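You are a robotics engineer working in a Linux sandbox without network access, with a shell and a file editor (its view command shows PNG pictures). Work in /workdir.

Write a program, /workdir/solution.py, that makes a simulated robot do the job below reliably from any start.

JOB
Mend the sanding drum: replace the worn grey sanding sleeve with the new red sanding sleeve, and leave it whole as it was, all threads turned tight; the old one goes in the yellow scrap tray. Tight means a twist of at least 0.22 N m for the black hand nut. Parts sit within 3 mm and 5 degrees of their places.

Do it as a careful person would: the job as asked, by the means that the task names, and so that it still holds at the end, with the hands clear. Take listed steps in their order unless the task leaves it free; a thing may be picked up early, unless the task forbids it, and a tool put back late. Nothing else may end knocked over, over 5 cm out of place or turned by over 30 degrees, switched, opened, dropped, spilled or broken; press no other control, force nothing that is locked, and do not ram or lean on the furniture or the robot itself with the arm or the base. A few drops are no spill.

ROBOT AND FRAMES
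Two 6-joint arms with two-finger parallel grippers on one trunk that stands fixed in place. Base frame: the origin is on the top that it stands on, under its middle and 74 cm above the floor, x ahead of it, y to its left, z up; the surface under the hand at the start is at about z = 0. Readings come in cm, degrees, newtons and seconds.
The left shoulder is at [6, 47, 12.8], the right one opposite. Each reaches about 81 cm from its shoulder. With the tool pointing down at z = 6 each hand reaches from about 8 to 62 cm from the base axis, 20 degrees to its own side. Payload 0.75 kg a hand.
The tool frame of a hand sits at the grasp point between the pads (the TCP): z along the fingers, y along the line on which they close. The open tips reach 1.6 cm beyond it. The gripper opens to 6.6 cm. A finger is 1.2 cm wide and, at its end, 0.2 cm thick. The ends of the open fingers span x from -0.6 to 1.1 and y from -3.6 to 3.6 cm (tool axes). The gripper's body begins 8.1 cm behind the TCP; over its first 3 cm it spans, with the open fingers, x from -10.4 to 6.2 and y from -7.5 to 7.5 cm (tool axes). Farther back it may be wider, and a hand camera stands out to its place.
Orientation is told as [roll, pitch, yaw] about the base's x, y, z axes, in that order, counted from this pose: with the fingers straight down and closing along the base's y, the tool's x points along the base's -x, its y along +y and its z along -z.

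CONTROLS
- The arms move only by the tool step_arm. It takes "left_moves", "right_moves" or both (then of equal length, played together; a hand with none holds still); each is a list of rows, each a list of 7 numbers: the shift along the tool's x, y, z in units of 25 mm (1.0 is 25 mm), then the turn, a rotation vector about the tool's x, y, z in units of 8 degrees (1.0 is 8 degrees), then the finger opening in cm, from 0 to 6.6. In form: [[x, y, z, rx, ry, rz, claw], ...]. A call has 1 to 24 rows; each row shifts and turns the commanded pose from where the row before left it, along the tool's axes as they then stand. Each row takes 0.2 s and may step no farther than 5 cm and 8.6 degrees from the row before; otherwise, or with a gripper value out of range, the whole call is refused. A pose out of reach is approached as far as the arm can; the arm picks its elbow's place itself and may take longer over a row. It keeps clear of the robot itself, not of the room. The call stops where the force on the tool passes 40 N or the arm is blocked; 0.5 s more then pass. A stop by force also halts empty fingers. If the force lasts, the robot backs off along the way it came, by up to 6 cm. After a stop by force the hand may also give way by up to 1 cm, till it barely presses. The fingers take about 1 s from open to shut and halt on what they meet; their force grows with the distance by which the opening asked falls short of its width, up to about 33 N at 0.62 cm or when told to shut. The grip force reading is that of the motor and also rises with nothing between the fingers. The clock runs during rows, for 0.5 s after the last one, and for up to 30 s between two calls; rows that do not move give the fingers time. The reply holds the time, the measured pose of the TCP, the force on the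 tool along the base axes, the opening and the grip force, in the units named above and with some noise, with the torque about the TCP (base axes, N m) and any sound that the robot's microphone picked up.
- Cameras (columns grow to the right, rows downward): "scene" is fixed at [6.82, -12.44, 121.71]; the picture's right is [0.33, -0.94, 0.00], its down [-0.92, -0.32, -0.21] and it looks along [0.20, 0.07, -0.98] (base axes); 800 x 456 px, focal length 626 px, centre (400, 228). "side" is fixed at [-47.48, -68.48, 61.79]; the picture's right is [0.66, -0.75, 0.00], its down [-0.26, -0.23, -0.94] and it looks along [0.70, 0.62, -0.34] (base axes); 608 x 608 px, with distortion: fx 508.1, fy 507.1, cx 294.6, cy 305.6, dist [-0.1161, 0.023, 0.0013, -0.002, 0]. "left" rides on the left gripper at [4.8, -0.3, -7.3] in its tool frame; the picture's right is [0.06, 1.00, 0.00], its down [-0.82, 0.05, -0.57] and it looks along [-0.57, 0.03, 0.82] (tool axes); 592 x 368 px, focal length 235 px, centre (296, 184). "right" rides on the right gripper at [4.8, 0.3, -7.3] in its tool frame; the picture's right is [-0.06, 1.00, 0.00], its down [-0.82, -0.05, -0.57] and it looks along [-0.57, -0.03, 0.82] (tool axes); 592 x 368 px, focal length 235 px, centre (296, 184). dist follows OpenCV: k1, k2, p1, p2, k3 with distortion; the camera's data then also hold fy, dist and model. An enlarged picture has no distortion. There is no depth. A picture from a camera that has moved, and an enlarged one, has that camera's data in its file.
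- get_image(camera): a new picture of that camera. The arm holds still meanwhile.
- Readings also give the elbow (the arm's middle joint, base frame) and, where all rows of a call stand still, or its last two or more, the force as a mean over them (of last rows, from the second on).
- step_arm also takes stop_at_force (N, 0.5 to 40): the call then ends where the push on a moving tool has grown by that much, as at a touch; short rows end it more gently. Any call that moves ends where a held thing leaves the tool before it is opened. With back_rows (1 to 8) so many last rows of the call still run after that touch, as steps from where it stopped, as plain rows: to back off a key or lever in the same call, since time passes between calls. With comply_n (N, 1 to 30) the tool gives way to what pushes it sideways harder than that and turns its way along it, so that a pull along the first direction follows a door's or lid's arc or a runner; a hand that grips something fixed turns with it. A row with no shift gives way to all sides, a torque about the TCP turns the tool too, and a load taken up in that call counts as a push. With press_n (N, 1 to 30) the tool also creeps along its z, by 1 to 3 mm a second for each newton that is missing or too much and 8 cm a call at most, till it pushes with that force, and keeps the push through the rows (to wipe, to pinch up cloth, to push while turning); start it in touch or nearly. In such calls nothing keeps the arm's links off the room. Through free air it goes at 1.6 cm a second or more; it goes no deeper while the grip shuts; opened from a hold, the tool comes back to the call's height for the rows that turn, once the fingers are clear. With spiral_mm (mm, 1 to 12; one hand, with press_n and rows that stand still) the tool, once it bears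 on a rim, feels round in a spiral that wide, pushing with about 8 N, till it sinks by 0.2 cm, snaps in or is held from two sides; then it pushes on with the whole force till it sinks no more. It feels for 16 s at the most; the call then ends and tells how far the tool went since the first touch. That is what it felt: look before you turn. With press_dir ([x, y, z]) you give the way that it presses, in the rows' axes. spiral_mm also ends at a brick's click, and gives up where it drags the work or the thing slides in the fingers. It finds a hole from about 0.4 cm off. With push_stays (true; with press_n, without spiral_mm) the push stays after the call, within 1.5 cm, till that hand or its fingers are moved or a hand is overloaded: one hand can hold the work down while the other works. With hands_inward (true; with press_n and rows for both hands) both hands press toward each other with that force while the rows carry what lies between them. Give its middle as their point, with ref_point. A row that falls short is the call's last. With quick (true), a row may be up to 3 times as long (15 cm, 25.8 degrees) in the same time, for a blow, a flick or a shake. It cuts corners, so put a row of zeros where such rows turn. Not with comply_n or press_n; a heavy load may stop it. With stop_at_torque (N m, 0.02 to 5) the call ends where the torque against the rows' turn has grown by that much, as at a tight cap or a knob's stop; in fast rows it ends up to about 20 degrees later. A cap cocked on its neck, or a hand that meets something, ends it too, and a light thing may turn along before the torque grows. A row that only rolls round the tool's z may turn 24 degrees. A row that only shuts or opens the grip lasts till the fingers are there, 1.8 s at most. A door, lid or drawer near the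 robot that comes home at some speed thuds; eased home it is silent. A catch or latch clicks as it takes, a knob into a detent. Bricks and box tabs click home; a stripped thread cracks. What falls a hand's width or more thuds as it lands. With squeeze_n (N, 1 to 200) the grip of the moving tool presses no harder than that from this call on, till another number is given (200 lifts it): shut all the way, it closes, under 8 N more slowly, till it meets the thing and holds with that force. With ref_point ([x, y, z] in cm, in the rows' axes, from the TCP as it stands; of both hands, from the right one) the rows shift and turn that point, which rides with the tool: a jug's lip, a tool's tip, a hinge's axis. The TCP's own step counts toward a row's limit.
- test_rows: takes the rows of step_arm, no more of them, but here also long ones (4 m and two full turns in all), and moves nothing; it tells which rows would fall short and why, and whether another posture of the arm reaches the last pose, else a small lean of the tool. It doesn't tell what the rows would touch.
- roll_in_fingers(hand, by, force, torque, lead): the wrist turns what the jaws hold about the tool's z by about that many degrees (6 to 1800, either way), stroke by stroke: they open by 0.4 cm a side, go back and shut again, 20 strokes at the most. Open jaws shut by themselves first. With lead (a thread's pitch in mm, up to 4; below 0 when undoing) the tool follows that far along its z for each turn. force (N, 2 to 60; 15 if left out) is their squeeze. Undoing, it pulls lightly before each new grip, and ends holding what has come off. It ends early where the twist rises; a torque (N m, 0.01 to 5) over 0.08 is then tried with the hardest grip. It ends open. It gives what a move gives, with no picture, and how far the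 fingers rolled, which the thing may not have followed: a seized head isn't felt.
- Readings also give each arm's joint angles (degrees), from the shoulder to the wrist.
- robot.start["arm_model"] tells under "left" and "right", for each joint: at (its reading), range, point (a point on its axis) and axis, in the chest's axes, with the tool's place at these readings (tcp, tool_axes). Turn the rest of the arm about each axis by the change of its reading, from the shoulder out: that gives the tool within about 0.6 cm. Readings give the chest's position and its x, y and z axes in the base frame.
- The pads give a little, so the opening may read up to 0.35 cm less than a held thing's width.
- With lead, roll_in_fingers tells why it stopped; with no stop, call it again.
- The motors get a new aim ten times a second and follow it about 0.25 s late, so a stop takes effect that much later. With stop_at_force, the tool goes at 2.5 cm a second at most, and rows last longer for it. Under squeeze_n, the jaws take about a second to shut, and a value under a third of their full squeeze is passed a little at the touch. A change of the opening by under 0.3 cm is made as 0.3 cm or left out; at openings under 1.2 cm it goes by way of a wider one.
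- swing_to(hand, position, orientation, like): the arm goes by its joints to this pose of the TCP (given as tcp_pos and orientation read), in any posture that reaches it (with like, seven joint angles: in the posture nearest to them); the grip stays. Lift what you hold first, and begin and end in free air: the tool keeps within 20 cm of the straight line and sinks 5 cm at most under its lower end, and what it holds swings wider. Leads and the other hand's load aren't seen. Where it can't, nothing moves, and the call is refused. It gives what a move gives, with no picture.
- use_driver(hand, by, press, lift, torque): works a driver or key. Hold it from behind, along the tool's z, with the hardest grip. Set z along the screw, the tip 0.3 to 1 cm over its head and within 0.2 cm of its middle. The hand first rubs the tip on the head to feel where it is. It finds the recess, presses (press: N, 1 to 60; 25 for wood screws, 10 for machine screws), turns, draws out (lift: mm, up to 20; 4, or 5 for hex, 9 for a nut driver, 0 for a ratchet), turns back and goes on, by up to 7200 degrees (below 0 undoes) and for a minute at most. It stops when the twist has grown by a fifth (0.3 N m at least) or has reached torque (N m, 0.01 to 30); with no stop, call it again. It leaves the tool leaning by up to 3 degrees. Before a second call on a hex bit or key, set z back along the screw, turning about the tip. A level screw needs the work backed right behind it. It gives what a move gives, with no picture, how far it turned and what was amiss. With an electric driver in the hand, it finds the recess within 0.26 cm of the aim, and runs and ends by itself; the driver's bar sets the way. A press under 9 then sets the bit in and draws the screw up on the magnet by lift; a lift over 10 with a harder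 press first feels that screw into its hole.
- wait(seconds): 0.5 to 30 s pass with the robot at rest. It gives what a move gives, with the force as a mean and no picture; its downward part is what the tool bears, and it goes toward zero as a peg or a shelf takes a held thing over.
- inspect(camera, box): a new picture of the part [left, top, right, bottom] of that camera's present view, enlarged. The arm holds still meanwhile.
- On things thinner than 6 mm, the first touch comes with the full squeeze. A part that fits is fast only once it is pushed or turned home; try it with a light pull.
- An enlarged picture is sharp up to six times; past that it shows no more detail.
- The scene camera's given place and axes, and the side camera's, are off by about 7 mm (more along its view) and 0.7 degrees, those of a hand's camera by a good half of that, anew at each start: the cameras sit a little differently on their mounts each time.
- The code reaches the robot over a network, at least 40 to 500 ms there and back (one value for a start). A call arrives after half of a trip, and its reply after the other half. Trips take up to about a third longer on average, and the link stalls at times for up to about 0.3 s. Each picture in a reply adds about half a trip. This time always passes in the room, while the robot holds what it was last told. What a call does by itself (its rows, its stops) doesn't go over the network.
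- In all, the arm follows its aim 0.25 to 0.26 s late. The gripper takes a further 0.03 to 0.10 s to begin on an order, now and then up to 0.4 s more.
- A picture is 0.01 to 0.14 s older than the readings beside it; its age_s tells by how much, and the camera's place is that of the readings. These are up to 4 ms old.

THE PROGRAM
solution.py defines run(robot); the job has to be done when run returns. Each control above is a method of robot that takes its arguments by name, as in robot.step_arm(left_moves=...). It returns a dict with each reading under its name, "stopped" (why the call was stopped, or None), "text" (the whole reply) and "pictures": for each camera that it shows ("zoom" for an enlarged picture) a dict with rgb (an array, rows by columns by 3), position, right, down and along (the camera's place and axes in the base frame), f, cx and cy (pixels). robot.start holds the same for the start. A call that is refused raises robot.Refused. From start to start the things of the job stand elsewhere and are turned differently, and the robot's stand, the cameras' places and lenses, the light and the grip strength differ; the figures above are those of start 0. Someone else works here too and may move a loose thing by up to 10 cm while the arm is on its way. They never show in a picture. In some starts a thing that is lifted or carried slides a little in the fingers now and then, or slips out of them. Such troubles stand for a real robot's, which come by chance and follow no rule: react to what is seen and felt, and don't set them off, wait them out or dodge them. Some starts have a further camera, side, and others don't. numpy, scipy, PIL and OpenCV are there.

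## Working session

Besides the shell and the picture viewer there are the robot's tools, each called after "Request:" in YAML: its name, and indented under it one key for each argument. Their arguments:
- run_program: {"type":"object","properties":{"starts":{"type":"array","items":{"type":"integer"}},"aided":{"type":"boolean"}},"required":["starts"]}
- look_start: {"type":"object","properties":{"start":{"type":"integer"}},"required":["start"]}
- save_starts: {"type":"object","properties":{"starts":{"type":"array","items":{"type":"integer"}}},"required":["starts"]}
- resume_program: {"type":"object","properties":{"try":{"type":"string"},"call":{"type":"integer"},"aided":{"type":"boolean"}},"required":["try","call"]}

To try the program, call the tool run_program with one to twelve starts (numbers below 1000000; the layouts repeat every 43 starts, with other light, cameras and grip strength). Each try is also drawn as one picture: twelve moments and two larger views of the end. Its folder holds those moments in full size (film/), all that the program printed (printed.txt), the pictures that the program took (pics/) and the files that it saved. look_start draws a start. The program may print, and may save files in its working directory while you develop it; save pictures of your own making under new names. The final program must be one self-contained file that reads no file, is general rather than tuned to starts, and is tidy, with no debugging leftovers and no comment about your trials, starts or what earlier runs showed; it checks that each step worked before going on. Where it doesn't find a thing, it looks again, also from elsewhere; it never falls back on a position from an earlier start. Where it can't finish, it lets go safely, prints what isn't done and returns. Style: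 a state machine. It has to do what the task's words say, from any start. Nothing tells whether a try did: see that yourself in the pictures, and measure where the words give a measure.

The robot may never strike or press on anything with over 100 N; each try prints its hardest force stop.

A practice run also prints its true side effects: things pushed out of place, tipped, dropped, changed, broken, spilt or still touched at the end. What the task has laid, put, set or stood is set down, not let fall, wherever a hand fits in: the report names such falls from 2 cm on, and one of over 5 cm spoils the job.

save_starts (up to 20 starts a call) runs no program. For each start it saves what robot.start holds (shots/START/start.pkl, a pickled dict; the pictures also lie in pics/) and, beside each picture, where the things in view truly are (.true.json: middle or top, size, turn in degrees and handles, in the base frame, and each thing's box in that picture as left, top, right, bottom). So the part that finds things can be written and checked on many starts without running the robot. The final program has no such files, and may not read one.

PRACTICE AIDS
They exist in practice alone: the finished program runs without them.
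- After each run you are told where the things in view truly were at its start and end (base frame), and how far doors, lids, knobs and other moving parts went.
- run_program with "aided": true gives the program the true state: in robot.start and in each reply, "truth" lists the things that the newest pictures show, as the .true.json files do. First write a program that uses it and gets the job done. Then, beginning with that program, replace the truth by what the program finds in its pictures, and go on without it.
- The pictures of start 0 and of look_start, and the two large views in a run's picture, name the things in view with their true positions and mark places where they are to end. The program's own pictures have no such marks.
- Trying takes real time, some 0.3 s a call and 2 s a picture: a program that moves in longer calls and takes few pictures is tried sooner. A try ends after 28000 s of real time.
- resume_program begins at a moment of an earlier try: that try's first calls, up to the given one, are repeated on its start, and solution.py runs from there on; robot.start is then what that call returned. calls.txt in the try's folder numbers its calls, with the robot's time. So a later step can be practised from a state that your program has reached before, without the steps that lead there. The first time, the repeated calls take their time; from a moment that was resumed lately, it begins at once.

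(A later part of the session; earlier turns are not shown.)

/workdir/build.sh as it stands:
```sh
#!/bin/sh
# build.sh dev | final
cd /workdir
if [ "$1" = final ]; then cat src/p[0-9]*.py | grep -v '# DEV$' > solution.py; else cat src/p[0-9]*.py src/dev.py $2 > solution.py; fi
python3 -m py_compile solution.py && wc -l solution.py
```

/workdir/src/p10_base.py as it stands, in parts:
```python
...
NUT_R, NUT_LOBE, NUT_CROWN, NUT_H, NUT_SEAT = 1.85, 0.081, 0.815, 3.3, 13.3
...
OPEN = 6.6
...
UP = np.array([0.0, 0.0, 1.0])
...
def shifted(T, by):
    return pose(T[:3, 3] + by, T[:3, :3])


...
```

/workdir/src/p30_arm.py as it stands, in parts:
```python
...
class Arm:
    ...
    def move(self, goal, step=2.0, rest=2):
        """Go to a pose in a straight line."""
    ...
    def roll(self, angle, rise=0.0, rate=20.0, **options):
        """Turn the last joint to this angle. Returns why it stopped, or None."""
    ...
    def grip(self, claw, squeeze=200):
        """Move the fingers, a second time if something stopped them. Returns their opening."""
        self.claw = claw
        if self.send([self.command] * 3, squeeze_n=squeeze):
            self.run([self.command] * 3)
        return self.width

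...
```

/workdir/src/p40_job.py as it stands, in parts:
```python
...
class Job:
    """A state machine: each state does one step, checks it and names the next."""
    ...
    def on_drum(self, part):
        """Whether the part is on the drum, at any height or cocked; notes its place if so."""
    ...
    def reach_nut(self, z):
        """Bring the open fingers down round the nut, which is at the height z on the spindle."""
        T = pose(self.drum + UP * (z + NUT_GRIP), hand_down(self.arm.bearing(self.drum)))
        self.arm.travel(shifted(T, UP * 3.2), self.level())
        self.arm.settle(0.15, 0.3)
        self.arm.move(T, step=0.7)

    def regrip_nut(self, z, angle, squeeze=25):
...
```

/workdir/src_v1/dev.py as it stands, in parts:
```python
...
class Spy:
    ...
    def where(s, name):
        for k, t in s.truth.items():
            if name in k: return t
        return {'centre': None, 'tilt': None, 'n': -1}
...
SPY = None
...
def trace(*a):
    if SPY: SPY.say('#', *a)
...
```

Request:
run_program:
  starts: [40,41,42,200,201,202,203,204,205,206,207,208]

```text
start 40: the program ran to its end; ended at 884 s after 430 calls; force stops 0; side effects: none; picture: runs/032_start40/film.png
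truly, at the start (base frame, cm): new red sanding sleeve middle [9.7, 15.3, 3.8], turned -62.0 degrees; aluminium drum flange middle [30.8, 14.7, 12.7], turned -90.0 degrees; black hand nut middle [30.8, 14.7, 15.0], turned -90.0 degrees; worn grey sanding sleeve middle [30.8, 14.7, 8.4], turned -90.0 degrees; yellow scrap tray top [19.7, 29.2, 0.4], turned -86.0 degrees; leaflet middle [54.2, -44.8, 13.3], turned -90.0 degrees; yellow scrap tray middle [19.7, 29.2, 1.8], turned -86.0 degrees; leaflet middle [50.0, 22.7, 13.3], turned -92.0 degrees; cork backing block middle [21.8, -21.8, 1.5], turned -90.0 degrees; turned cherry bowl middle [34.8, -16.3, 2.8], turned -90.0 degrees
truly, at the end (base frame, cm): new red sanding sleeve middle [30.9, 14.8, 8.4], turned -33.0 degrees; aluminium drum flange middle [30.8, 14.8, 12.7], turned -15.0 degrees; black hand nut middle [30.8, 14.7, 14.9], turned 144.0 degrees; worn grey sanding sleeve middle [20.2, 28.4, 4.2], turned -90.0 degrees; yellow scrap tray top [19.7, 29.2, 0.4], turned -86.0 degrees; yellow scrap tray middle [19.7, 29.2, 1.8], turned -86.0 degrees; leaflet middle [54.2, -44.8, 13.3], turned -90.0 degrees; leaflet middle [50.0, 22.7, 13.3], turned -92.0 degrees; cork backing block middle [21.8, -21.8, 1.5], turned -90.0 degrees; turned cherry bowl middle [34.8, -16.3, 2.8], turned -90.0 degrees
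fit_flange: the flange isn't as it was
The drum has its new sleeve, the nut is tight and the old sleeve is in the tray.

start 41: the program ran to its end; ended at 725 s after 413 calls; force stops 0; side effects: none; picture: runs/032_start41/film.png
truly, at the start (base frame, cm): new red sanding sleeve middle [23.9, 19.0, 3.8], turned 80.0 degrees; aluminium drum flange middle [30.8, 14.7, 12.7], turned -90.0 degrees; black hand nut middle [30.8, 14.7, 15.0], turned -90.0 degrees; worn grey sanding sleeve middle [30.8, 14.7, 8.4], turned -90.0 degrees; yellow scrap tray top [22.7, 33.7, 0.4], turned -65.0 degrees; leaflet middle [54.2, -44.8, 13.3], turned -90.0 degrees; yellow scrap tray middle [22.7, 33.7, 1.8], turned -65.0 degrees; leaflet middle [50.9, 24.5, 13.3], turned -86.0 degrees; cork backing block middle [21.8, -21.8, 1.5], turned -90.0 degrees; turned cherry bowl middle [34.8, -16.3, 2.8], turned -90.0 degrees
truly, at the end (base frame, cm): new red sanding sleeve middle [30.8, 14.6, 8.4], turned 53.0 degrees; aluminium drum flange middle [30.7, 14.7, 12.7], turned -88.0 degrees; black hand nut middle [30.8, 14.7, 14.9], turned 156.0 degrees; worn grey sanding sleeve middle [24.2, 32.3, 4.2], turned -77.0 degrees; yellow scrap tray top [22.7, 33.7, 0.4], turned -65.0 degrees; yellow scrap tray middle [22.7, 33.7, 1.8], turned -65.0 degrees; leaflet middle [54.2, -44.8, 13.3], turned -90.0 degrees; leaflet middle [50.9, 24.5, 13.3], turned -86.0 degrees; cork backing block middle [21.8, -21.8, 1.5], turned -90.0 degrees; turned cherry bowl middle [34.8, -16.3, 2.8], turned -90.0 degrees
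The drum has its new sleeve, the nut is tight and the old sleeve is in the tray.

start 42: the program ran to its end; ended at 760 s after 441 calls; force stops 0; side effects: none; picture: runs/032_start42/film.png
truly, at the start (base frame, cm): new red sanding sleeve middle [28.1, 0.5, 3.8], turned 148.0 degrees; aluminium drum flange middle [35.8, 14.7, 12.7], turned -90.0 degrees; black hand nut middle [35.8, 14.7, 15.0], turned -90.0 degrees; worn grey sanding sleeve middle [35.8, 14.7, 8.4], turned -90.0 degrees; yellow scrap tray top [24.9, 33.3, 0.4], turned -120.0 degrees; yellow scrap tray middle [24.9, 33.3, 1.8], turned -120.0 degrees; leaflet middle [55.2, 15.1, 13.3], turned -83.0 degrees; leaflet middle [59.2, -44.8, 13.3], turned -90.0 degrees; cork backing block middle [26.8, -21.8, 1.5], turned -90.0 degrees; turned cherry bowl middle [39.8, -16.3, 2.8], turned -90.0 degrees
truly, at the end (base frame, cm): new red sanding sleeve middle [35.8, 14.8, 8.4], turned 166.0 degrees; aluminium drum flange middle [35.8, 14.8, 12.7], turned -83.0 degrees; black hand nut middle [35.8, 14.7, 14.9], turned 127.0 degrees; worn grey sanding sleeve middle [25.4, 32.9, 4.2], turned -79.0 degrees; yellow scrap tray top [24.9, 33.3, 0.4], turned -120.0 degrees; yellow scrap tray middle [24.9, 33.3, 1.8], turned -120.0 degrees; leaflet middle [59.2, -44.8, 13.3], turned -90.0 degrees; leaflet middle [55.2, 15.1, 13.3], turned -83.0 degrees; cork backing block middle [26.8, -21.8, 1.5], turned -90.0 degrees; turned cherry bowl middle [39.8, -16.3, 2.8], turned -90.0 degrees
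fit_nut: the nut isn't as it was
The drum has its new sleeve, the nut is tight and the old sleeve is in the tray.

start 200: the program ran to its end; ended at 854 s after 437 calls; force stops 0; side effects: none; picture: runs/032_start200/film.png
truly, at the start (base frame, cm): new red sanding sleeve middle [13.3, 6.1, 3.8], turned -105.0 degrees; aluminium drum flange middle [30.8, 14.7, 12.7], turned -90.0 degrees; black hand nut middle [30.8, 14.7, 15.0], turned -90.0 degrees; worn grey sanding sleeve middle [30.8, 14.7, 8.4], turned -90.0 degrees; yellow scrap tray top [28.5, 34.4, 0.4], turned -105.0 degrees; leaflet middle [54.2, -44.8, 13.3], turned -90.0 degrees; yellow scrap tray middle [28.5, 34.4, 1.8], turned -105.0 degrees; leaflet middle [49.5, 23.6, 13.3], turned -90.0 degrees; cork backing block middle [21.8, -21.8, 1.5], turned -90.0 degrees; turned cherry bowl middle [34.8, -16.3, 2.8], turned -90.0 degrees
truly, at the end (base frame, cm): new red sanding sleeve middle [30.8, 14.8, 8.3], turned -137.0 degrees; aluminium drum flange middle [30.8, 14.7, 12.7], turned -16.0 degrees; black hand nut middle [30.8, 14.7, 14.9], turned 131.0 degrees; worn grey sanding sleeve middle [28.6, 34.7, 4.2], turned -67.0 degrees; yellow scrap tray top [28.5, 34.4, 0.4], turned -105.0 degrees; yellow scrap tray middle [28.5, 34.4, 1.8], turned -105.0 degrees; leaflet middle [49.5, 23.6, 13.3], turned -90.0 degrees; leaflet middle [54.2, -44.8, 13.3], turned -90.0 degrees; cork backing block middle [21.8, -21.8, 1.5], turned -90.0 degrees; turned cherry bowl middle [34.8, -16.3, 2.8], turned -90.0 degrees
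fit_flange: the flange isn't as it was
The drum has its new sleeve, the nut is tight and the old sleeve is in the tray.

start 201: the program ran to its end; ended at 729 s after 447 calls; force stops 0; side effects: none; picture: runs/032_start201/film.png
truly, at the start (base frame, cm): new red sanding sleeve middle [33.5, 1.0, 3.8], turned -7.0 degrees; aluminium drum flange middle [35.8, 14.7, 12.7], turned -90.0 degrees; black hand nut middle [35.8, 14.7, 15.0], turned -90.0 degrees; worn grey sanding sleeve middle [35.8, 14.7, 8.4], turned -90.0 degrees; yellow scrap tray top [19.7, 18.6, 0.4], turned -74.0 degrees; yellow scrap tray middle [19.7, 18.6, 1.8], turned -74.0 degrees; leaflet middle [53.6, 30.1, 13.3], turned -82.0 degrees; leaflet middle [59.2, -44.8, 13.3], turned -90.0 degrees; cork backing block middle [26.8, -21.8, 1.5], turned -90.0 degrees; turned cherry bowl middle [39.8, -16.3, 2.8], turned -90.0 degrees
truly, at the end (base frame, cm): new red sanding sleeve middle [35.7, 14.6, 8.3], turned 4.0 degrees; aluminium drum flange middle [35.8, 14.7, 12.7], turned -88.0 degrees; black hand nut middle [35.8, 14.7, 14.9], turned 134.0 degrees; worn grey sanding sleeve middle [19.5, 18.7, 4.2], turned -108.0 degrees; yellow scrap tray middle [19.7, 18.5, 1.8], turned -74.0 degrees; leaflet middle [59.2, -44.8, 13.3], turned -90.0 degrees; cork backing block middle [26.8, -21.8, 1.5], turned -90.0 degrees; leaflet middle [53.6, 30.1, 13.3], turned -82.0 degrees; turned cherry bowl middle [39.8, -16.3, 2.8], turned -90.0 degrees
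The drum has its new sleeve, the nut is tight and the old sleeve is in the tray.

start 202: the program ran to its end; ended at 848 s after 473 calls; force stops 0; side effects: none; picture: runs/032_start202/film.png
truly, at the start (base frame, cm): new red sanding sleeve middle [33.6, -2.8, 3.8], turned 111.0 degrees; aluminium drum flange middle [35.8, 14.7, 12.7], turned -90.0 degrees; black hand nut middle [35.8, 14.7, 15.0], turned -90.0 degrees; worn grey sanding sleeve middle [35.8, 14.7, 8.4], turned -90.0 degrees; yellow scrap tray top [30.4, 31.4, 0.4], turned -110.0 degrees; yellow scrap tray middle [30.4, 31.4, 1.8], turned -110.0 degrees; leaflet middle [59.2, -44.8, 13.3], turned -90.0 degrees; leaflet middle [58.3, 26.1, 13.3], turned -91.0 degrees; cork backing block middle [26.8, -21.8, 1.5], turned -90.0 degrees; turned cherry bowl middle [39.8, -16.3, 2.8], turned -90.0 degrees
truly, at the end (base frame, cm): new red sanding sleeve middle [35.7, 14.6, 8.3], turned -149.0 degrees; aluminium drum flange middle [35.8, 14.8, 12.7], turned -102.0 degrees; black hand nut middle [35.8, 14.7, 14.9], turned 64.0 degrees; worn grey sanding sleeve middle [30.1, 31.4, 4.2], turned -76.0 degrees; yellow scrap tray top [30.5, 31.4, 0.4], turned -110.0 degrees; yellow scrap tray middle [30.5, 31.4, 1.8], turned -110.0 degrees; leaflet middle [59.2, -44.8, 13.3], turned -90.0 degrees; leaflet middle [58.3, 26.1, 13.3], turned -91.0 degrees; cork backing block middle [26.8, -21.8, 1.5], turned -90.0 degrees; turned cherry bowl middle [39.8, -16.3, 2.8], turned -90.0 degrees
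fit_flange: the flange isn't as it was
The drum has its new sleeve, the nut is tight and the old sleeve is in the tray.

start 203: the program ran to its end; ended at 818 s after 411 calls; force stops 0; side effects: none; picture: runs/032_start203/film.png
truly, at the start (base frame, cm): new red sanding sleeve middle [33.3, 5.6, 3.8], turned -58.0 degrees; aluminium drum flange middle [25.8, 19.7, 12.7], turned -90.0 degrees; black hand nut middle [25.8, 19.7, 15.0], turned -90.0 degrees; worn grey sanding sleeve middle [25.8, 19.7, 8.4], turned -90.0 degrees; yellow scrap tray top [24.5, 33.5, 0.4], turned -80.0 degrees; leaflet middle [49.2, -39.8, 13.3], turned -90.0 degrees; yellow scrap tray middle [24.5, 33.5, 1.8], turned -80.0 degrees; leaflet middle [49.1, 27.2, 13.3], turned -88.0 degrees
truly, at the end (base frame, cm): new red sanding sleeve middle [25.8, 19.8, 8.3], turned -55.0 degrees; aluminium drum flange middle [25.8, 19.8, 12.7], turned -90.0 degrees; black hand nut middle [25.8, 19.7, 14.9], turned 139.0 degrees; worn grey sanding sleeve middle [25.6, 33.0, 4.2], turned -72.0 degrees; yellow scrap tray top [24.6, 33.4, 0.4], turned -80.0 degrees; yellow scrap tray middle [24.6, 33.4, 1.8], turned -80.0 degrees; leaflet middle [49.1, 27.2, 13.3], turned -88.0 degrees; leaflet middle [49.2, -39.8, 13.3], turned -90.0 degrees
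The drum has its new sleeve, the nut is tight and the old sleeve is in the tray.

start 204: the program ran to its end; ended at 783 s after 469 calls; force stops 0; side effects: none; picture: runs/032_start204/film.png
truly, at the start (base frame, cm): new red sanding sleeve middle [24.4, 2.7, 3.8], turned 149.0 degrees; aluminium drum flange middle [30.8, 14.7, 12.7], turned -90.0 degrees; black hand nut middle [30.8, 14.7, 15.0], turned -90.0 degrees; worn grey sanding sleeve middle [30.8, 14.7, 8.4], turned -90.0 degrees; yellow scrap tray top [21.5, 32.6, 0.4], turned -100.0 degrees; yellow scrap tray middle [21.5, 32.6, 1.8], turned -100.0 degrees; leaflet middle [51.1, 24.9, 13.3], turned -97.0 degrees; leaflet middle [54.2, -44.8, 13.3], turned -90.0 degrees; cork backing block middle [21.8, -21.8, 1.5], turned -90.0 degrees; turned cherry bowl middle [34.8, -16.3, 2.8], turned -90.0 degrees
truly, at the end (base frame, cm): new red sanding sleeve middle [30.8, 14.7, 8.3], turned 163.0 degrees; aluminium drum flange middle [30.8, 14.7, 12.7], turned 87.0 degrees; black hand nut middle [30.8, 14.7, 14.9], turned 76.0 degrees; worn grey sanding sleeve middle [23.4, 31.2, 4.2], turned -81.0 degrees; yellow scrap tray top [21.5, 32.6, 0.4], turned -100.0 degrees; yellow scrap tray middle [21.5, 32.6, 1.8], turned -100.0 degrees; leaflet middle [54.2, -44.8, 13.3], turned -90.0 degrees; leaflet middle [51.1, 24.9, 13.3], turned -97.0 degrees; cork backing block middle [21.8, -21.8, 1.5], turned -90.0 degrees; turned cherry bowl middle [34.8, -16.3, 2.8], turned -90.0 degrees
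The drum has its new sleeve, the nut is tight and the old sleeve is in the tray.

start 205: the program ran to its end; ended at 913 s after 430 calls; force stops 0; side effects: none; picture: runs/032_start205/film.png
truly, at the start (base frame, cm): new red sanding sleeve middle [46.0, 4.1, 3.8], turned 19.0 degrees; aluminium drum flange middle [40.8, 19.7, 12.7], turned -90.0 degrees; black hand nut middle [40.8, 19.7, 15.0], turned -90.0 degrees; worn grey sanding sleeve middle [40.8, 19.7, 8.4], turned -90.0 degrees; yellow scrap tray top [35.1, 36.3, 0.4], turned -119.0 degrees; yellow scrap tray middle [35.1, 36.3, 1.8], turned -119.0 degrees; leaflet middle [64.2, -39.8, 13.3], turned -90.0 degrees; cork backing block middle [31.8, -16.8, 1.5], turned -90.0 degrees; leaflet middle [65.1, 20.9, 13.3], turned -90.0 degrees
truly, at the end (base frame, cm): new red sanding sleeve middle [40.8, 19.7, 8.4], turned 36.0 degrees; aluminium drum flange middle [40.8, 19.6, 12.7], turned -90.0 degrees; black hand nut middle [40.8, 19.7, 14.9], turned 141.0 degrees; worn grey sanding sleeve middle [35.2, 36.4, 4.2], turned -71.0 degrees; yellow scrap tray middle [35.2, 36.2, 1.8], turned -119.0 degrees; leaflet middle [64.2, -39.8, 13.3], turned -90.0 degrees; cork backing block middle [31.8, -16.8, 1.5], turned -90.0 degrees
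fit_new_sleeve: the new sleeve isn't as it was
The drum has its new sleeve, the nut is tight and the old sleeve is in the tray.

start 206: the program ran to its end; ended at 712 s after 437 calls; force stops 0; side effects: none; picture: runs/032_start206/film.png
truly, at the start (base frame, cm): new red sanding sleeve middle [38.6, 11.2, 3.8], turned -87.0 degrees; aluminium drum flange middle [30.8, 14.7, 12.7], turned -90.0 degrees; black hand nut middle [30.8, 14.7, 15.0], turned -90.0 degrees; worn grey sanding sleeve middle [30.8, 14.7, 8.4], turned -90.0 degrees; yellow scrap tray top [18.2, 31.6, 0.4], turned -55.0 degrees; yellow scrap tray middle [18.2, 31.6, 1.8], turned -55.0 degrees; leaflet middle [54.2, -44.8, 13.3], turned -90.0 degrees; leaflet middle [53.8, 22.1, 13.3], turned -88.0 degrees; cork backing block middle [21.8, -21.8, 1.5], turned -90.0 degrees; turned cherry bowl middle [34.8, -16.3, 2.8], turned -90.0 degrees
truly, at the end (base frame, cm): new red sanding sleeve middle [30.8, 14.8, 8.3], turned 57.0 degrees; aluminium drum flange middle [30.8, 14.7, 12.7], turned -89.0 degrees; black hand nut middle [30.8, 14.7, 14.9], turned 135.0 degrees; worn grey sanding sleeve middle [19.6, 30.1, 4.2], turned -90.0 degrees; yellow scrap tray top [18.2, 31.6, 0.4], turned -55.0 degrees; yellow scrap tray middle [18.2, 31.6, 1.8], turned -55.0 degrees; leaflet middle [54.2, -44.8, 13.3], turned -90.0 degrees; leaflet middle [53.8, 22.1, 13.3], turned -88.0 degrees; cork backing block middle [21.8, -21.8, 1.5], turned -90.0 degrees; turned cherry bowl middle [34.8, -16.3, 2.8], turned -90.0 degrees
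The drum has its new sleeve, the nut is tight and the old sleeve is in the tray.

start 207: the program ran to its end; ended at 749 s after 417 calls; force stops 0; side effects: none; picture: runs/032_start207/film.png
truly, at the start (base frame, cm): new red sanding sleeve middle [32.8, 0.8, 3.8], turned 137.0 degrees; aluminium drum flange middle [30.8, 14.7, 12.7], turned -90.0 degrees; black hand nut middle [30.8, 14.7, 15.0], turned -90.0 degrees; worn grey sanding sleeve middle [30.8, 14.7, 8.4], turned -90.0 degrees; yellow scrap tray top [28.6, 35.6, 0.4], turned -112.0 degrees; yellow scrap tray middle [28.6, 35.6, 1.8], turned -112.0 degrees; leaflet middle [54.2, -44.8, 13.3], turned -90.0 degrees; leaflet middle [51.6, 19.7, 13.3], turned -87.0 degrees; cork backing block middle [21.8, -21.8, 1.5], turned -90.0 degrees; turned cherry bowl middle [34.8, -16.3, 2.8], turned -90.0 degrees
truly, at the end (base frame, cm): new red sanding sleeve middle [30.9, 14.6, 8.4], turned 142.0 degrees; aluminium drum flange middle [30.9, 14.7, 12.7], turned -88.0 degrees; black hand nut middle [30.8, 14.7, 14.9], turned 158.0 degrees; worn grey sanding sleeve middle [28.7, 35.6, 4.2], turned -68.0 degrees; yellow scrap tray top [28.6, 35.6, 0.4], turned -112.0 degrees; yellow scrap tray middle [28.6, 35.6, 1.8], turned -112.0 degrees; leaflet middle [54.2, -44.8, 13.3], turned -90.0 degrees; leaflet middle [51.6, 19.7, 13.3], turned -87.0 degrees; cork backing block middle [21.8, -21.8, 1.5], turned -90.0 degrees; turned cherry bowl middle [34.8, -16.3, 2.8], turned -90.0 degrees
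The drum has its new sleeve, the nut is tight and the old sleeve is in the tray.

start 208: the program ran to its end; ended at 780 s after 478 calls; force stops 0; side effects: none; picture: runs/032_start208/film.png
truly, at the start (base frame, cm): new red sanding sleeve middle [14.4, 0.6, 3.8], turned 111.0 degrees; aluminium drum flange middle [30.8, 14.7, 12.7], turned -90.0 degrees; black hand nut middle [30.8, 14.7, 15.0], turned -90.0 degrees; worn grey sanding sleeve middle [30.8, 14.7, 8.4], turned -90.0 degrees; yellow scrap tray top [34.3, 34.6, 0.4], turned -74.0 degrees; yellow scrap tray middle [34.3, 34.6, 1.8], turned -74.0 degrees; leaflet middle [54.2, -44.8, 13.3], turned -90.0 degrees; leaflet middle [55.0, 18.0, 13.3], turned -91.0 degrees; turned cherry bowl middle [34.8, -16.3, 2.8], turned -90.0 degrees
truly, at the end (base frame, cm): new red sanding sleeve middle [30.8, 14.6, 8.3], turned -160.0 degrees; aluminium drum flange middle [30.8, 14.6, 12.7], turned -54.0 degrees; black hand nut middle [30.8, 14.7, 14.9], turned 144.0 degrees; worn grey sanding sleeve middle [34.3, 34.6, 4.2], turned -65.0 degrees; yellow scrap tray middle [34.3, 34.6, 1.8], turned -74.0 degrees; leaflet middle [54.2, -44.8, 13.3], turned -90.0 degrees; leaflet middle [55.0, 18.0, 13.3], turned -91.0 degrees; turned cherry bowl middle [34.8, -16.3, 2.8], turned -90.0 degrees
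park_flange: the arm stopped: stopped in row 7 (left hand): the held thing left the tool; the commanded pose is now the measured one
fit_flange: the arm stopped: stopped in row 5 (left hand): the held thing left the tool; the commanded pose is now the measured one
fit_flange: the arm stopped: stopped in row 7 (left hand): the held thing left the tool; the commanded pose is now the measured one
The drum has its new sleeve, the nut is tight and the old sleeve is in the tray.
```

```bash
cd /workdir && tail -32 runs/032_start202/calls.txt | cut -c1-220; ls runs/032_start202 runs/032_start202/film
```

```text
442 800.4 s step_arm
443 801.8 s step_arm
444 803.2 s step_arm
445 804.5 s step_arm
446 806.0 s step_arm
447 807.4 s step_arm
448 808.7 s step_arm
449 810.1 s step_arm
450 811.5 s step_arm
451 812.9 s step_arm
452 814.3 s step_arm
453 815.7 s step_arm
454 817.0 s step_arm
455 818.4 s step_arm
456 819.8 s step_arm
457 821.2 s step_arm
458 822.6 s step_arm
459 824.0 s step_arm
460 825.4 s step_arm
461 826.8 s step_arm
462 828.3 s step_arm
463 829.6 s step_arm
464 831.0 s step_arm
465 832.8 s step_arm
466 835.1 s step_arm
467 838.5 s step_arm
468 838.7 s inspect
469 842.7 s step_arm
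470 843.0 s get_image
471 845.7 s step_arm
472 846.0 s get_image
473 847.5 s step_arm
runs/032_start202:
calls.txt
film
film.png
pics
printed.txt
solution.py

runs/032_start202/film:
00_0s.png
01_42s.png
02_68s.png
03_105s.png
04_151s.png
05_211s.png
06_265s.png
07_367s.png
08_508s.png
09_663s.png
10_740s.png
11_848s.png
```

View /workdir/runs/032_start208/film.png

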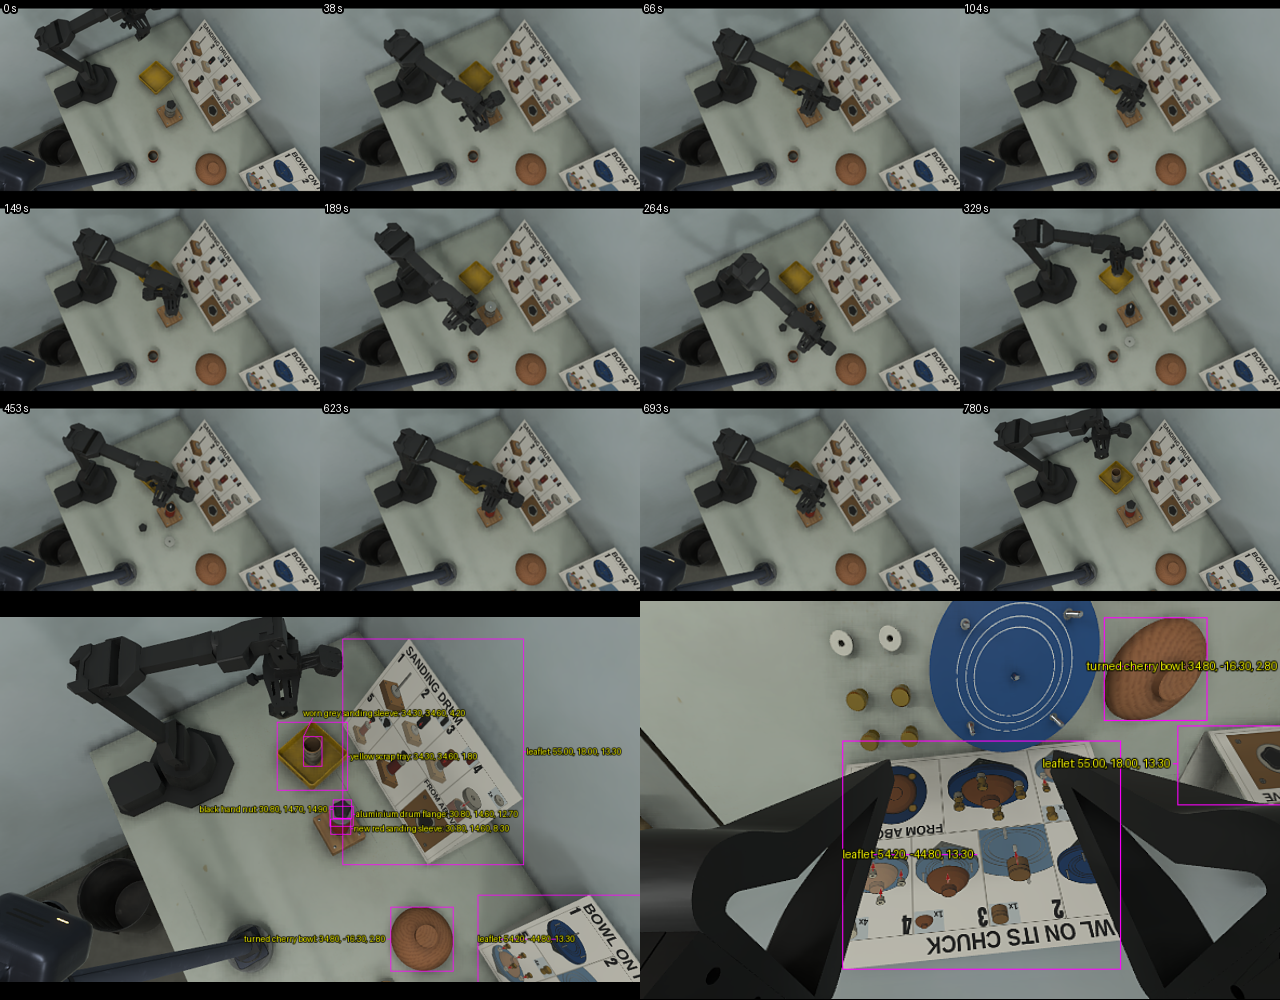

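```bash
cd /workdir && for s in 40 41 42 200 201 202 203 204 205 206 207 208; do python3 - $s <<'E'
import sys
L=[l.split() for l in open(f'/workdir/runs/032_start{sys.argv[1]}/calls.txt') if l[0].isdigit()]
i=max(k for k,l in enumerate(L) if l[3]=='inspect'); n=0; k=i-4
while float(L[k][1])-float(L[k-1][1])<1.62 and L[k][3]=='step_arm': n+=1; k-=1
print(sys.argv[1],n,end=' | ')
E
done
cat > src/dev_tight.py <<'E'

# after the job, undo the nut slowly and log the twist that it takes
_inspect = Job.inspect_work
def inspect_work(self):
    _inspect(self)
    arm = self.arm
    self.on_drum(self.nut); trace('yaw before', SPY.where('nut')['yaw'])
    self.reach_nut(NUT_SEAT); self.regrip_nut(NUT_SEAT, -20, squeeze=200)
    out, qs = [], []
    for angle in np.arange(-18, 70, 3):
        arm.roll(angle); out.append(arm.reply['left_moment'][2]); qs.append(np.degrees(arm.q[5]))
    trace('undo', np.array(out)); trace('undo q', np.round(qs))
    arm.grip(OPEN); arm.move(shifted(arm.goal, UP * 5), step=1.0)
    self.on_drum(self.nut); trace('yaw after', SPY.where('nut')['yaw'])
Job.inspect_work = inspect_work
E
./build.sh dev src/dev_tight.py
```

```text
40 0 | 41 0 | 42 6 | 200 0 | 201 4 | 202 23 | 203 0 | 204 0 | 205 2 | 206 4 | 207 0 | 208 4 | 1639 solution.py
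```

Request:
run_program:
  starts: [202,204,153,201]
  aided: true

```text
start 202: the program ran to its end; ended at 889 s after 497 calls; force stops 0; side effects: none; picture: runs/033_start202/film.png
truly, at the start (base frame, cm): new red sanding sleeve middle [33.6, -2.8, 3.8], turned 111.0 degrees; aluminium drum flange middle [35.8, 14.7, 12.7], turned -90.0 degrees; black hand nut middle [35.8, 14.7, 15.0], turned -90.0 degrees; worn grey sanding sleeve middle [35.8, 14.7, 8.4], turned -90.0 degrees; yellow scrap tray top [30.4, 31.4, 0.4], turned -110.0 degrees; yellow scrap tray middle [30.4, 31.4, 1.8], turned -110.0 degrees; leaflet middle [59.2, -44.8, 13.3], turned -90.0 degrees; leaflet middle [58.3, 26.1, 13.3], turned -91.0 degrees; cork backing block middle [26.8, -21.8, 1.5], turned -90.0 degrees; turned cherry bowl middle [39.8, -16.3, 2.8], turned -90.0 degrees
truly, at the end (base frame, cm): new red sanding sleeve middle [35.7, 14.7, 8.4], turned -176.0 degrees; aluminium drum flange middle [35.8, 14.7, 12.7], turned -46.0 degrees; black hand nut middle [35.8, 14.7, 15.0], turned -119.0 degrees; worn grey sanding sleeve middle [30.4, 31.5, 4.2], turned -77.0 degrees; yellow scrap tray top [30.4, 31.4, 0.4], turned -110.0 degrees; yellow scrap tray middle [30.4, 31.4, 1.8], turned -110.0 degrees; leaflet middle [58.3, 26.1, 13.3], turned -91.0 degrees; leaflet middle [59.2, -44.8, 13.3], turned -90.0 degrees; turned cherry bowl middle [39.8, -16.3, 2.8], turned -90.0 degrees; cork backing block middle [26.8, -21.8, 1.5], turned -90.0 degrees
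fit_flange: the flange isn't as it was
The drum has its new sleeve, the nut is tight and the old sleeve is in the tray.

start 204: the program ran to its end; ended at 794 s after 476 calls; force stops 0; side effects: none; picture: runs/033_start204/film.png
truly, at the start (base frame, cm): new red sanding sleeve middle [24.4, 2.7, 3.8], turned 149.0 degrees; aluminium drum flange middle [30.8, 14.7, 12.7], turned -90.0 degrees; black hand nut middle [30.8, 14.7, 15.0], turned -90.0 degrees; worn grey sanding sleeve middle [30.8, 14.7, 8.4], turned -90.0 degrees; yellow scrap tray top [21.5, 32.6, 0.4], turned -100.0 degrees; yellow scrap tray middle [21.5, 32.6, 1.8], turned -100.0 degrees; leaflet middle [51.1, 24.9, 13.3], turned -97.0 degrees; leaflet middle [54.2, -44.8, 13.3], turned -90.0 degrees; cork backing block middle [21.8, -21.8, 1.5], turned -90.0 degrees; turned cherry bowl middle [34.8, -16.3, 2.8], turned -90.0 degrees
truly, at the end (base frame, cm): new red sanding sleeve middle [30.9, 14.8, 8.4], turned 166.0 degrees; aluminium drum flange middle [30.8, 14.6, 12.7], turned 91.0 degrees; black hand nut middle [30.8, 14.7, 15.0], turned -118.0 degrees; worn grey sanding sleeve middle [23.4, 31.1, 4.2], turned -81.0 degrees; yellow scrap tray top [21.5, 32.6, 0.4], turned -100.0 degrees; yellow scrap tray middle [21.5, 32.6, 1.8], turned -100.0 degrees; leaflet middle [51.1, 24.9, 13.3], turned -97.0 degrees; leaflet middle [54.2, -44.8, 13.3], turned -90.0 degrees; turned cherry bowl middle [34.8, -16.3, 2.8], turned -90.0 degrees; cork backing block middle [21.8, -21.8, 1.5], turned -90.0 degrees
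The drum has its new sleeve, the nut is tight and the old sleeve is in the tray.

start 153: the program ran to its end; ended at 774 s after 472 calls; force stops 0; side effects: none; picture: runs/033_start153/film.png
truly, at the start (base frame, cm): new red sanding sleeve middle [43.7, 3.1, 3.8], turned -166.0 degrees; aluminium drum flange middle [35.8, 19.7, 12.7], turned -90.0 degrees; black hand nut middle [35.8, 19.7, 15.0], turned -90.0 degrees; worn grey sanding sleeve middle [35.8, 19.7, 8.4], turned -90.0 degrees; yellow scrap tray top [30.8, 39.3, 0.4], turned -80.0 degrees; yellow scrap tray middle [30.8, 39.3, 1.8], turned -80.0 degrees; leaflet middle [55.8, 34.8, 13.3], turned -93.0 degrees; leaflet middle [59.2, -39.8, 13.3], turned -90.0 degrees; cork backing block middle [26.8, -16.8, 1.5], turned -90.0 degrees
truly, at the end (base frame, cm): new red sanding sleeve middle [35.8, 19.8, 8.4], turned -158.0 degrees; aluminium drum flange middle [35.8, 19.7, 12.7], turned -80.0 degrees; black hand nut middle [35.8, 19.7, 15.0], turned -140.0 degrees; worn grey sanding sleeve middle [31.0, 40.0, 4.2], turned -62.0 degrees; yellow scrap tray top [30.8, 39.3, 0.4], turned -80.0 degrees; yellow scrap tray middle [30.8, 39.3, 1.8], turned -80.0 degrees; leaflet middle [55.8, 34.8, 13.3], turned -93.0 degrees; leaflet middle [59.2, -39.8, 13.3], turned -90.0 degrees; turned cherry bowl middle [39.8, -11.3, 2.8], turned -90.0 degrees; cork backing block middle [26.8, -16.8, 1.5], turned -90.0 degrees
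The drum has its new sleeve, the nut is tight and the old sleeve is in the tray.

start 201: the program ran to its end; ended at 809 s after 508 calls; force stops 0; side effects: none; picture: runs/033_start201/film.png
truly, at the start (base frame, cm): new red sanding sleeve middle [33.5, 1.0, 3.8], turned -7.0 degrees; aluminium drum flange middle [35.8, 14.7, 12.7], turned -90.0 degrees; black hand nut middle [35.8, 14.7, 15.0], turned -90.0 degrees; worn grey sanding sleeve middle [35.8, 14.7, 8.4], turned -90.0 degrees; yellow scrap tray top [19.7, 18.6, 0.4], turned -74.0 degrees; yellow scrap tray middle [19.7, 18.6, 1.8], turned -74.0 degrees; leaflet middle [53.6, 30.1, 13.3], turned -82.0 degrees; leaflet middle [59.2, -44.8, 13.3], turned -90.0 degrees; cork backing block middle [26.8, -21.8, 1.5], turned -90.0 degrees; turned cherry bowl middle [39.8, -16.3, 2.8], turned -90.0 degrees
truly, at the end (base frame, cm): new red sanding sleeve middle [35.9, 14.6, 8.4], turned 3.0 degrees; aluminium drum flange middle [35.8, 14.7, 12.7], turned -86.0 degrees; black hand nut middle [35.8, 14.7, 15.0], turned -134.0 degrees; worn grey sanding sleeve middle [19.9, 18.6, 4.2], turned -107.0 degrees; yellow scrap tray middle [19.7, 18.6, 1.8], turned -74.0 degrees; leaflet middle [53.6, 30.1, 13.3], turned -82.0 degrees; leaflet middle [59.2, -44.8, 13.3], turned -90.0 degrees; turned cherry bowl middle [39.8, -16.3, 2.8], turned -90.0 degrees; cork backing block middle [26.8, -21.8, 1.5], turned -90.0 degrees
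The drum has its new sleeve, the nut is tight and the old sleeve is in the tray.
```

```bash
cd /workdir && for s in 202 204 153 201; do echo == $s; grep "^# \(stroke\|twists\|undo\|yaw\)" runs/033_start$s/trace.txt | sed 's/stopped in \(row [0-9]*\).*measured one/\1/' | cut -c1-230; done; grep -B14 "^# twists" runs/033_start202/trace.txt | cut -c1-150
```

```text
== 202
# stroke None -159.5857716070158 [0.09, 0.31, 0.08]
# stroke None -159.70498881717458 [0.5, -0.01, 0.07]
# stroke None -159.87372032457722 [0.25, 0.32, 0.1]
# stroke None -159.5961343106295 [0.33, -0.03, 0.09]
# stroke None -159.98052066385526 [0.16, 0.01, 0.07]
# stroke None -160.19753538119153 [0.31, -0.19, 0.08]
# stroke row 20 -108.37479093162297 [0.07, 0.16, -0.33]
# twists 0.08 [0.15 0.35 0.39 0.44] 12.22281274603547
# yaw before 152.0
# undo [-0.35 -0.04 -0.33 -0.06 -0.16 -0.08 -0.09 -0.13 -0.11 -0.05 -0.09 -0.02 -0.09 -0.07 -0.08 -0.03 -0.04 -0.1  -0.06 -0.05 -0.04 -0.06 -0.07 -0.04 -0.08 -0.11 -0.06 -0.07 -0.05 -0.05]
# undo q [-20. -16. -14. -10.  -7.  -4.  -1.   2.   5.   8.  11.  14.  17.  20.  23.  26.  29.  32.  35.  38.  41.  44.  47.  51.  53.  56.  59.  62.  65.  68.]
# yaw after -119.0
== 204
# stroke None -159.64249667205436 [0.47, -0.04, 0.04]
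# stroke None -159.99728104513594 [0.22, 0.27, 0.03]
# stroke None -159.39107003849475 [0.37, -0.09, 0.03]
# stroke None -159.88645152588782 [0.14, 0.06, 0.07]
# stroke None -159.09534146771435 [0.08, 0.09, 0.03]
# stroke None -159.2794748954919 [0.11, 0.16, 0.07]
# stroke row 20 -108.40543632648414 [-0.37, -0.12, -0.43]
# twists 0.04 [0.21 0.41 0.51] 13.383929795742679
# yaw before 153.0
# undo [-0.1  -0.12 -0.07 -0.18 -0.18 -0.15 -0.12 -0.14 -0.12 -0.08 -0.06 -0.11  0.01 -0.06 -0.04 -0.04 -0.03 -0.03 -0.05 -0.11 -0.08 -0.08 -0.07 -0.06 -0.06 -0.01 -0.07 -0.09 -0.04 -0.1 ]
# undo q [-19. -16. -12. -10.  -7.  -4.  -1.   2.   6.   8.  12.  14.  18.  20.  24.  26.  30.  33.  36.  38.  42.  44.  48.  50.  53.  57.  59.  62.  66.  68.]
# yaw after -118.0
== 153
# stroke None -159.61624172092857 [0.28, 0.23, 0.03]
# stroke None -159.84840682783002 [0.62, 0.17, 0.04]
# stroke None -159.83734866039157 [0.45, 0.1, 0.07]
# stroke None -159.58060541735506 [0.58, 0.0, 0.09]
# stroke None -159.35546866223092 [0.2, 0.25, 0.08]
# stroke None -159.7743933082242 [0.53, 0.13, 0.05]
# stroke row 21 -134.9634049883274 [0.32, 0.2, -0.53]
# twists 0.07 [0.3  0.62] 17.333461013585318
# yaw before 132.0
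# undo [-0.41 -0.58 -0.49 -0.37 -0.19 -0.27 -0.15 -0.18 -0.18 -0.07 -0.11 -0.06 -0.05 -0.05 -0.06 -0.07 -0.05 -0.07 -0.05 -0.04 -0.03 -0.06 -0.08 -0.06 -0.03 -0.06 -0.04 -0.05 -0.05 -0.04]
# undo q [-20. -18. -14. -11.  -7.  -5.  -1.   2.   5.   8.  11.  14.  18.  21.  23.  26.  30.  33.  36.  39.  41.  44.  47.  50.  54.  56.  59.  63.  65.  69.]
# yaw after -140.0
== 201
# stroke None -159.67762673508074 [0.1, 0.06, 0.07]
# stroke None -159.40047195812593 [0.12, 0.31, 0.11]
# stroke None -159.53503010469137 [0.45, -0.05, 0.08]
# stroke None -159.3998289822496 [0.17, 0.07, 0.08]
# stroke None -159.5057343732719 [0.43, -0.08, 0.09]
# stroke None -159.42507930978135 [0.18, -0.09, 0.09]
# stroke row 21 -125.30845442374677 [0.24, 0.25, -0.36]
# twists 0.08 [0.17 0.39 0.45] 15.416971624734177
# yaw before 137.0
# undo [-0.36 -0.32 -0.29 -0.13 -0.13 -0.09 -0.09 -0.06 -0.06 -0.06 -0.05 -0.03 -0.03 -0.03 -0.03 -0.05 -0.09 -0.08 -0.03 -0.11 -0.08 -0.14 -0.07 -0.07 -0.08 -0.09 -0.11 -0.08 -0.06 -0.07]
# undo q [-20. -17. -13. -10.  -7.  -3.  -1.   3.   5.   9.  11.  15.  17.  21.  24.  26.  30.  32.  36.  38.  41.  44.  47.  50.  54.  56.  60.  62.  66.  68.]
# yaw after -134.0
432 step_arm n19  t783.2 [36.18, 14.72, 15.84] [-2.9, -1.9, 110.5] F[0.1, -1.5, 1.8] Mz-0.01 w5.36 g0.0 
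433 step_arm n2  t784.3 [36.19, 14.75, 15.82] [-3.0, -1.9, 110.8] F[3.7, -5.2, 1.6] Mz-0.04 w5.36 g0.0 
434 step_arm n2  t785.5 [36.1, 14.81, 15.82] [-3.0, -2.2, 111.3] F[2.1, -1.8, -0.5] Mz0.01 w5.36 g0.1 
435 step_arm n3 {'squeeze_n': 25} t787.5 [36.13, 14.85, 15.82] [-3.0, -2.2, 111.4] F[3.1, -3.0, -0.2] Mz-0.03 w3.86 g22.0 
436 step_arm n24 {'stop_at_torque': 0.22} t792.3 [36.07, 14.79, 15.75] [-2.1, 3.0, -157.4] F[0.3, 0.5, 0.0] Mz-0.33 w3.86 g22.3 ['stopped in row 20 (l
# stroke stopped in row 20 (left hand): the torque grew by the amount asked; the commanded pose is now the measured one -108.37479093162297 [0.07, 0.1
# state tighten_nut
437 step_arm n3 {'squeeze_n': 200} t793.9 [36.07, 14.82, 15.77] [-2.1, 3.1, -155.6] F[-5.4, 6.1, -3.2] Mz-0.03 w5.36 g0.1 
438 step_arm n9  t796.5 [36.08, 14.75, 15.76] [3.6, -0.4, -27.4] F[0.1, 0.6, 0.2] Mz-0.03 w5.36 g0.0 
439 step_arm n3 {'squeeze_n': 200} t798.3 [36.12, 14.82, 15.76] [3.8, -0.5, -27.3] F[3.9, -5.7, 4.3] Mz0.01 w3.84 g31.2 
440 step_arm n3  t799.6 [36.12, 14.82, 15.77] [3.8, -0.3, -28.5] F[-4.1, 4.8, -10.2] Mz0.38 w3.84 g30.7 
441 step_arm n3  t801.0 [36.12, 14.82, 15.76] [3.8, -0.1, -31.1] F[1.2, -0.3, -1.4] Mz0.48 w3.84 g31.3 
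442 step_arm n3  t802.4 [36.1, 14.84, 15.77] [3.8, 0.2, -34.2] F[-4.0, 5.6, -11.2] Mz0.47 w3.84 g31.1 
443 step_arm n3  t803.8 [36.1, 14.84, 15.77] [3.8, 0.4, -36.7] F[-3.5, 2.9, -5.1] Mz0.58 w3.84 g30.4 
# twists 0.08 [0.15 0.35 0.39 0.44] 12.22281274603547
```

```bash
cd /workdir && for r in 030_start153 029_start147; do echo == $r; grep "^# stroke" runs/$r/trace.txt | sed 's/stopped in \(row [0-9]*\).*measured one/\1/'; awk '/state tighten_nut/{f=1} f&&/step_arm/{print} /# twists/{f=0}' runs/$r/trace.txt | cut -c1-135; done
```

```text
== 030_start153
# stroke None -159.65044477911405 [0.11, 0.11, 0.05]
# stroke None -160.07583293762707 [0.33, -0.17, 0.04]
# stroke None -160.06420275431057 [0.3, -0.42, 0.07]
# stroke None -160.073310446712 [0.47, 0.11, 0.06]
# stroke None -159.6252293776075 [0.27, 0.09, 0.06]
# stroke None -159.6254829278364 [0.55, 0.08, 0.08]
# stroke None -159.2869112781923 [0.52, -0.02, 0.21]
# stroke row 2 156.55043345135212 [0.03, 0.35, -0.19]
484 step_arm n3 {'squeeze_n': 200} t807.1 [35.92, 19.66, 16.19] [0.2, 0.0, 115.1] F[2.4, -2.5, 2.8] Mz-0.04 w5.36 g0.0 
485 step_arm n9  t809.5 [35.83, 19.62, 16.21] [-0.3, 0.1, -20.8] F[-1.8, 0.0, -1.5] Mz-0.04 w5.36 g0.1 
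486 step_arm n2  t810.5 [35.98, 19.81, 16.17] [-0.1, 0.1, -22.0] F[4.7, -4.9, 2.4] Mz0.02 w5.36 g0.0 
487 step_arm n3 {'squeeze_n': 200} t812.0 [35.96, 19.74, 16.18] [-0.1, 0.0, -22.0] F[0.8, -1.9, -0.3] Mz0.04 w3.84 g32.8 
488 step_arm n3  t813.2 [35.96, 19.74, 16.18] [-0.1, 0.0, -23.9] F[-1.0, -3.2, -0.2] Mz0.32 w3.84 g33.2 
489 step_arm n3  t814.5 [35.96, 19.73, 16.18] [-0.2, 0.0, -26.5] F[4.0, -6.9, 2.5] Mz0.35 w3.84 g33.3 
490 step_arm n3  t815.7 [35.95, 19.73, 16.18] [-0.2, 0.0, -29.6] F[3.4, -5.8, 0.7] Mz0.33 w3.84 g33.2 
491 step_arm n3  t816.9 [35.95, 19.72, 16.17] [-0.2, 0.0, -32.9] F[3.6, -6.4, 5.2] Mz0.27 w3.84 g32.8 
492 step_arm n3  t818.2 [35.95, 19.72, 16.17] [-0.2, -0.1, -36.0] F[4.4, -6.5, 5.5] Mz0.27 w3.84 g33.0 
493 step_arm n3  t819.4 [35.94, 19.71, 16.17] [-0.2, -0.1, -39.1] F[3.1, -4.1, 2.1] Mz0.26 w3.84 g33.0 
494 step_arm n3  t820.7 [35.94, 19.71, 16.17] [-0.2, -0.1, -41.8] F[2.7, -5.4, 1.2] Mz0.29 w3.84 g33.6 
495 step_arm n3  t822.0 [35.94, 19.7, 16.17] [-0.3, -0.2, -44.7] F[4.0, -6.4, 5.5] Mz0.34 w3.84 g32.8 
496 step_arm n3  t823.2 [35.93, 19.7, 16.17] [-0.3, -0.2, -47.9] F[5.0, -6.7, 4.6] Mz0.25 w3.84 g33.0 
497 step_arm n3  t824.5 [35.93, 19.7, 16.17] [-0.3, -0.2, -50.5] F[4.1, -5.4, 4.9] Mz0.34 w3.84 g32.9 
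498 step_arm n3  t825.7 [35.92, 19.69, 16.17] [-0.3, -0.3, -53.8] F[5.9, -8.1, 6.1] Mz0.25 w3.84 g33.1 
499 step_arm n3  t826.9 [35.92, 19.69, 16.17] [-0.3, -0.3, -56.1] F[3.7, -4.9, 2.0] Mz0.51 w3.84 g33.3 
500 step_arm n3  t828.2 [35.92, 19.69, 16.18] [-0.3, -0.3, -57.1] F[1.1, -3.1, -0.8] Mz0.9 w3.84 g33.3 
== 029_start147
# stroke None -159.62955045141393 [0.32, 0.23, 0.06]
# stroke None -159.68805057260718 [-0.06, 0.01, 0.09]
# stroke None -159.6230048889625 [0.33, 0.21, 0.1]
# stroke None -159.78028610479183 [0.14, 0.04, 0.05]
# stroke None -159.4616941610853 [0.08, -0.01, 0.08]
# stroke None -159.73342722263408 [0.55, -0.06, 0.09]
# stroke row 23 -154.96287327832567 [-0.07, 0.02, -0.29]
395 step_arm n3 {'squeeze_n': 200} t692.1 [31.04, 14.76, 16.01] [-0.8, -0.2, 153.4] F[0.7, -0.7, -0.6] Mz-0.02 w5.45 g0.1 
396 step_arm n11  t695.0 [30.97, 14.81, 16.02] [0.7, 0.4, -31.9] F[1.5, -1.9, 1.6] Mz-0.03 w5.45 g0.1 
397 step_arm n3 {'squeeze_n': 200} t696.7 [30.97, 14.82, 16.02] [0.7, 0.4, -31.7] F[-0.1, 2.3, 0.0] Mz-0.06 w3.84 g28.1 
398 step_arm n3  t697.9 [30.97, 14.82, 16.01] [0.6, 0.4, -33.2] F[-0.5, 0.9, -1.1] Mz0.25 w3.84 g27.6 
399 step_arm n3  t699.2 [30.97, 14.81, 16.01] [0.6, 0.5, -36.1] F[-0.6, 0.3, -1.6] Mz0.29 w3.84 g27.5 
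400 step_arm n3  t700.5 [30.97, 14.81, 16.01] [0.6, 0.5, -39.0] F[-0.4, 0.0, -2.3] Mz0.3 w3.84 g28.0 
401 step_arm n3  t701.8 [30.97, 14.81, 16.01] [0.6, 0.5, -42.1] F[-1.3, 0.7, -0.7] Mz0.34 w3.84 g27.2 
402 step_arm n3  t703.1 [30.97, 14.81, 16.01] [0.5, 0.6, -44.8] F[0.2, 0.7, -0.6] Mz0.35 w3.84 g27.9 
403 step_arm n3  t704.4 [30.96, 14.8, 16.01] [0.5, 0.6, -47.9] F[-1.4, 0.0, -1.0] Mz0.4 w3.84 g28.4 
404 step_arm n3  t705.6 [30.96, 14.8, 16.01] [0.5, 0.6, -50.6] F[-0.4, -0.3, -0.9] Mz0.4 w3.84 g27.5 
405 step_arm n3  t706.9 [30.96, 14.8, 16.01] [0.5, 0.7, -53.6] F[-0.8, 0.6, -1.5] Mz0.45 w3.84 g27.2 
406 step_arm n3  t708.2 [30.96, 14.8, 16.01] [0.4, 0.7, -56.3] F[-2.0, 0.6, -1.7] Mz0.46 w3.84 g28.0 
407 step_arm n3  t709.5 [30.95, 14.79, 16.01] [0.4, 0.7, -59.5] F[-1.2, 0.0, -1.7] Mz0.51 w3.84 g27.6 
408 step_arm n3  t710.8 [30.95, 14.79, 16.01] [0.4, 0.8, -61.7] F[2.6, -2.6, 1.0] Mz0.55 w3.84 g27.9 
```

```bash
cd /workdir && cat > solution.py <<'E'
import numpy as np
def run(robot):
    def yaw():
        r = robot.get_image(camera='left')
        return [t['yaw'] for t in r.get('truth', []) if 'nut' in t['name'] and 'yaw' in t]
    def go(deg, n, limit):
        out = []
        for _ in range(n):
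            r = robot.step_arm(left_moves=[[0, 0, 0, 0, 0, deg / 8, 0]])
            out.append((r['left_joint angles'][-1], r['left_moment'][2], r['left_grip_width']))
            if 'heard' in r['text']: print([l for l in r['text'].split('\n') if 'heard' in l]); break
            if abs(r['left_moment'][2]) > limit: break
        print('deg', deg, ' '.join(f'{q:.0f}:{100*m:.0f}' for q, m, w in out), 'w', out[-1][2], 'yaw', yaw())
    print(yaw())
    go(-1, 40, 2); go(1, 110, 0.95); go(-1, 60, 2)
E
grep -B1 "^# twists" runs/033_start204/trace.txt | cut -c1-40
```

```text
422 step_arm n3  t715.5 [30.77, 14.7, 16
# twists 0.04 [0.21 0.41 0.51] 13.383929
```

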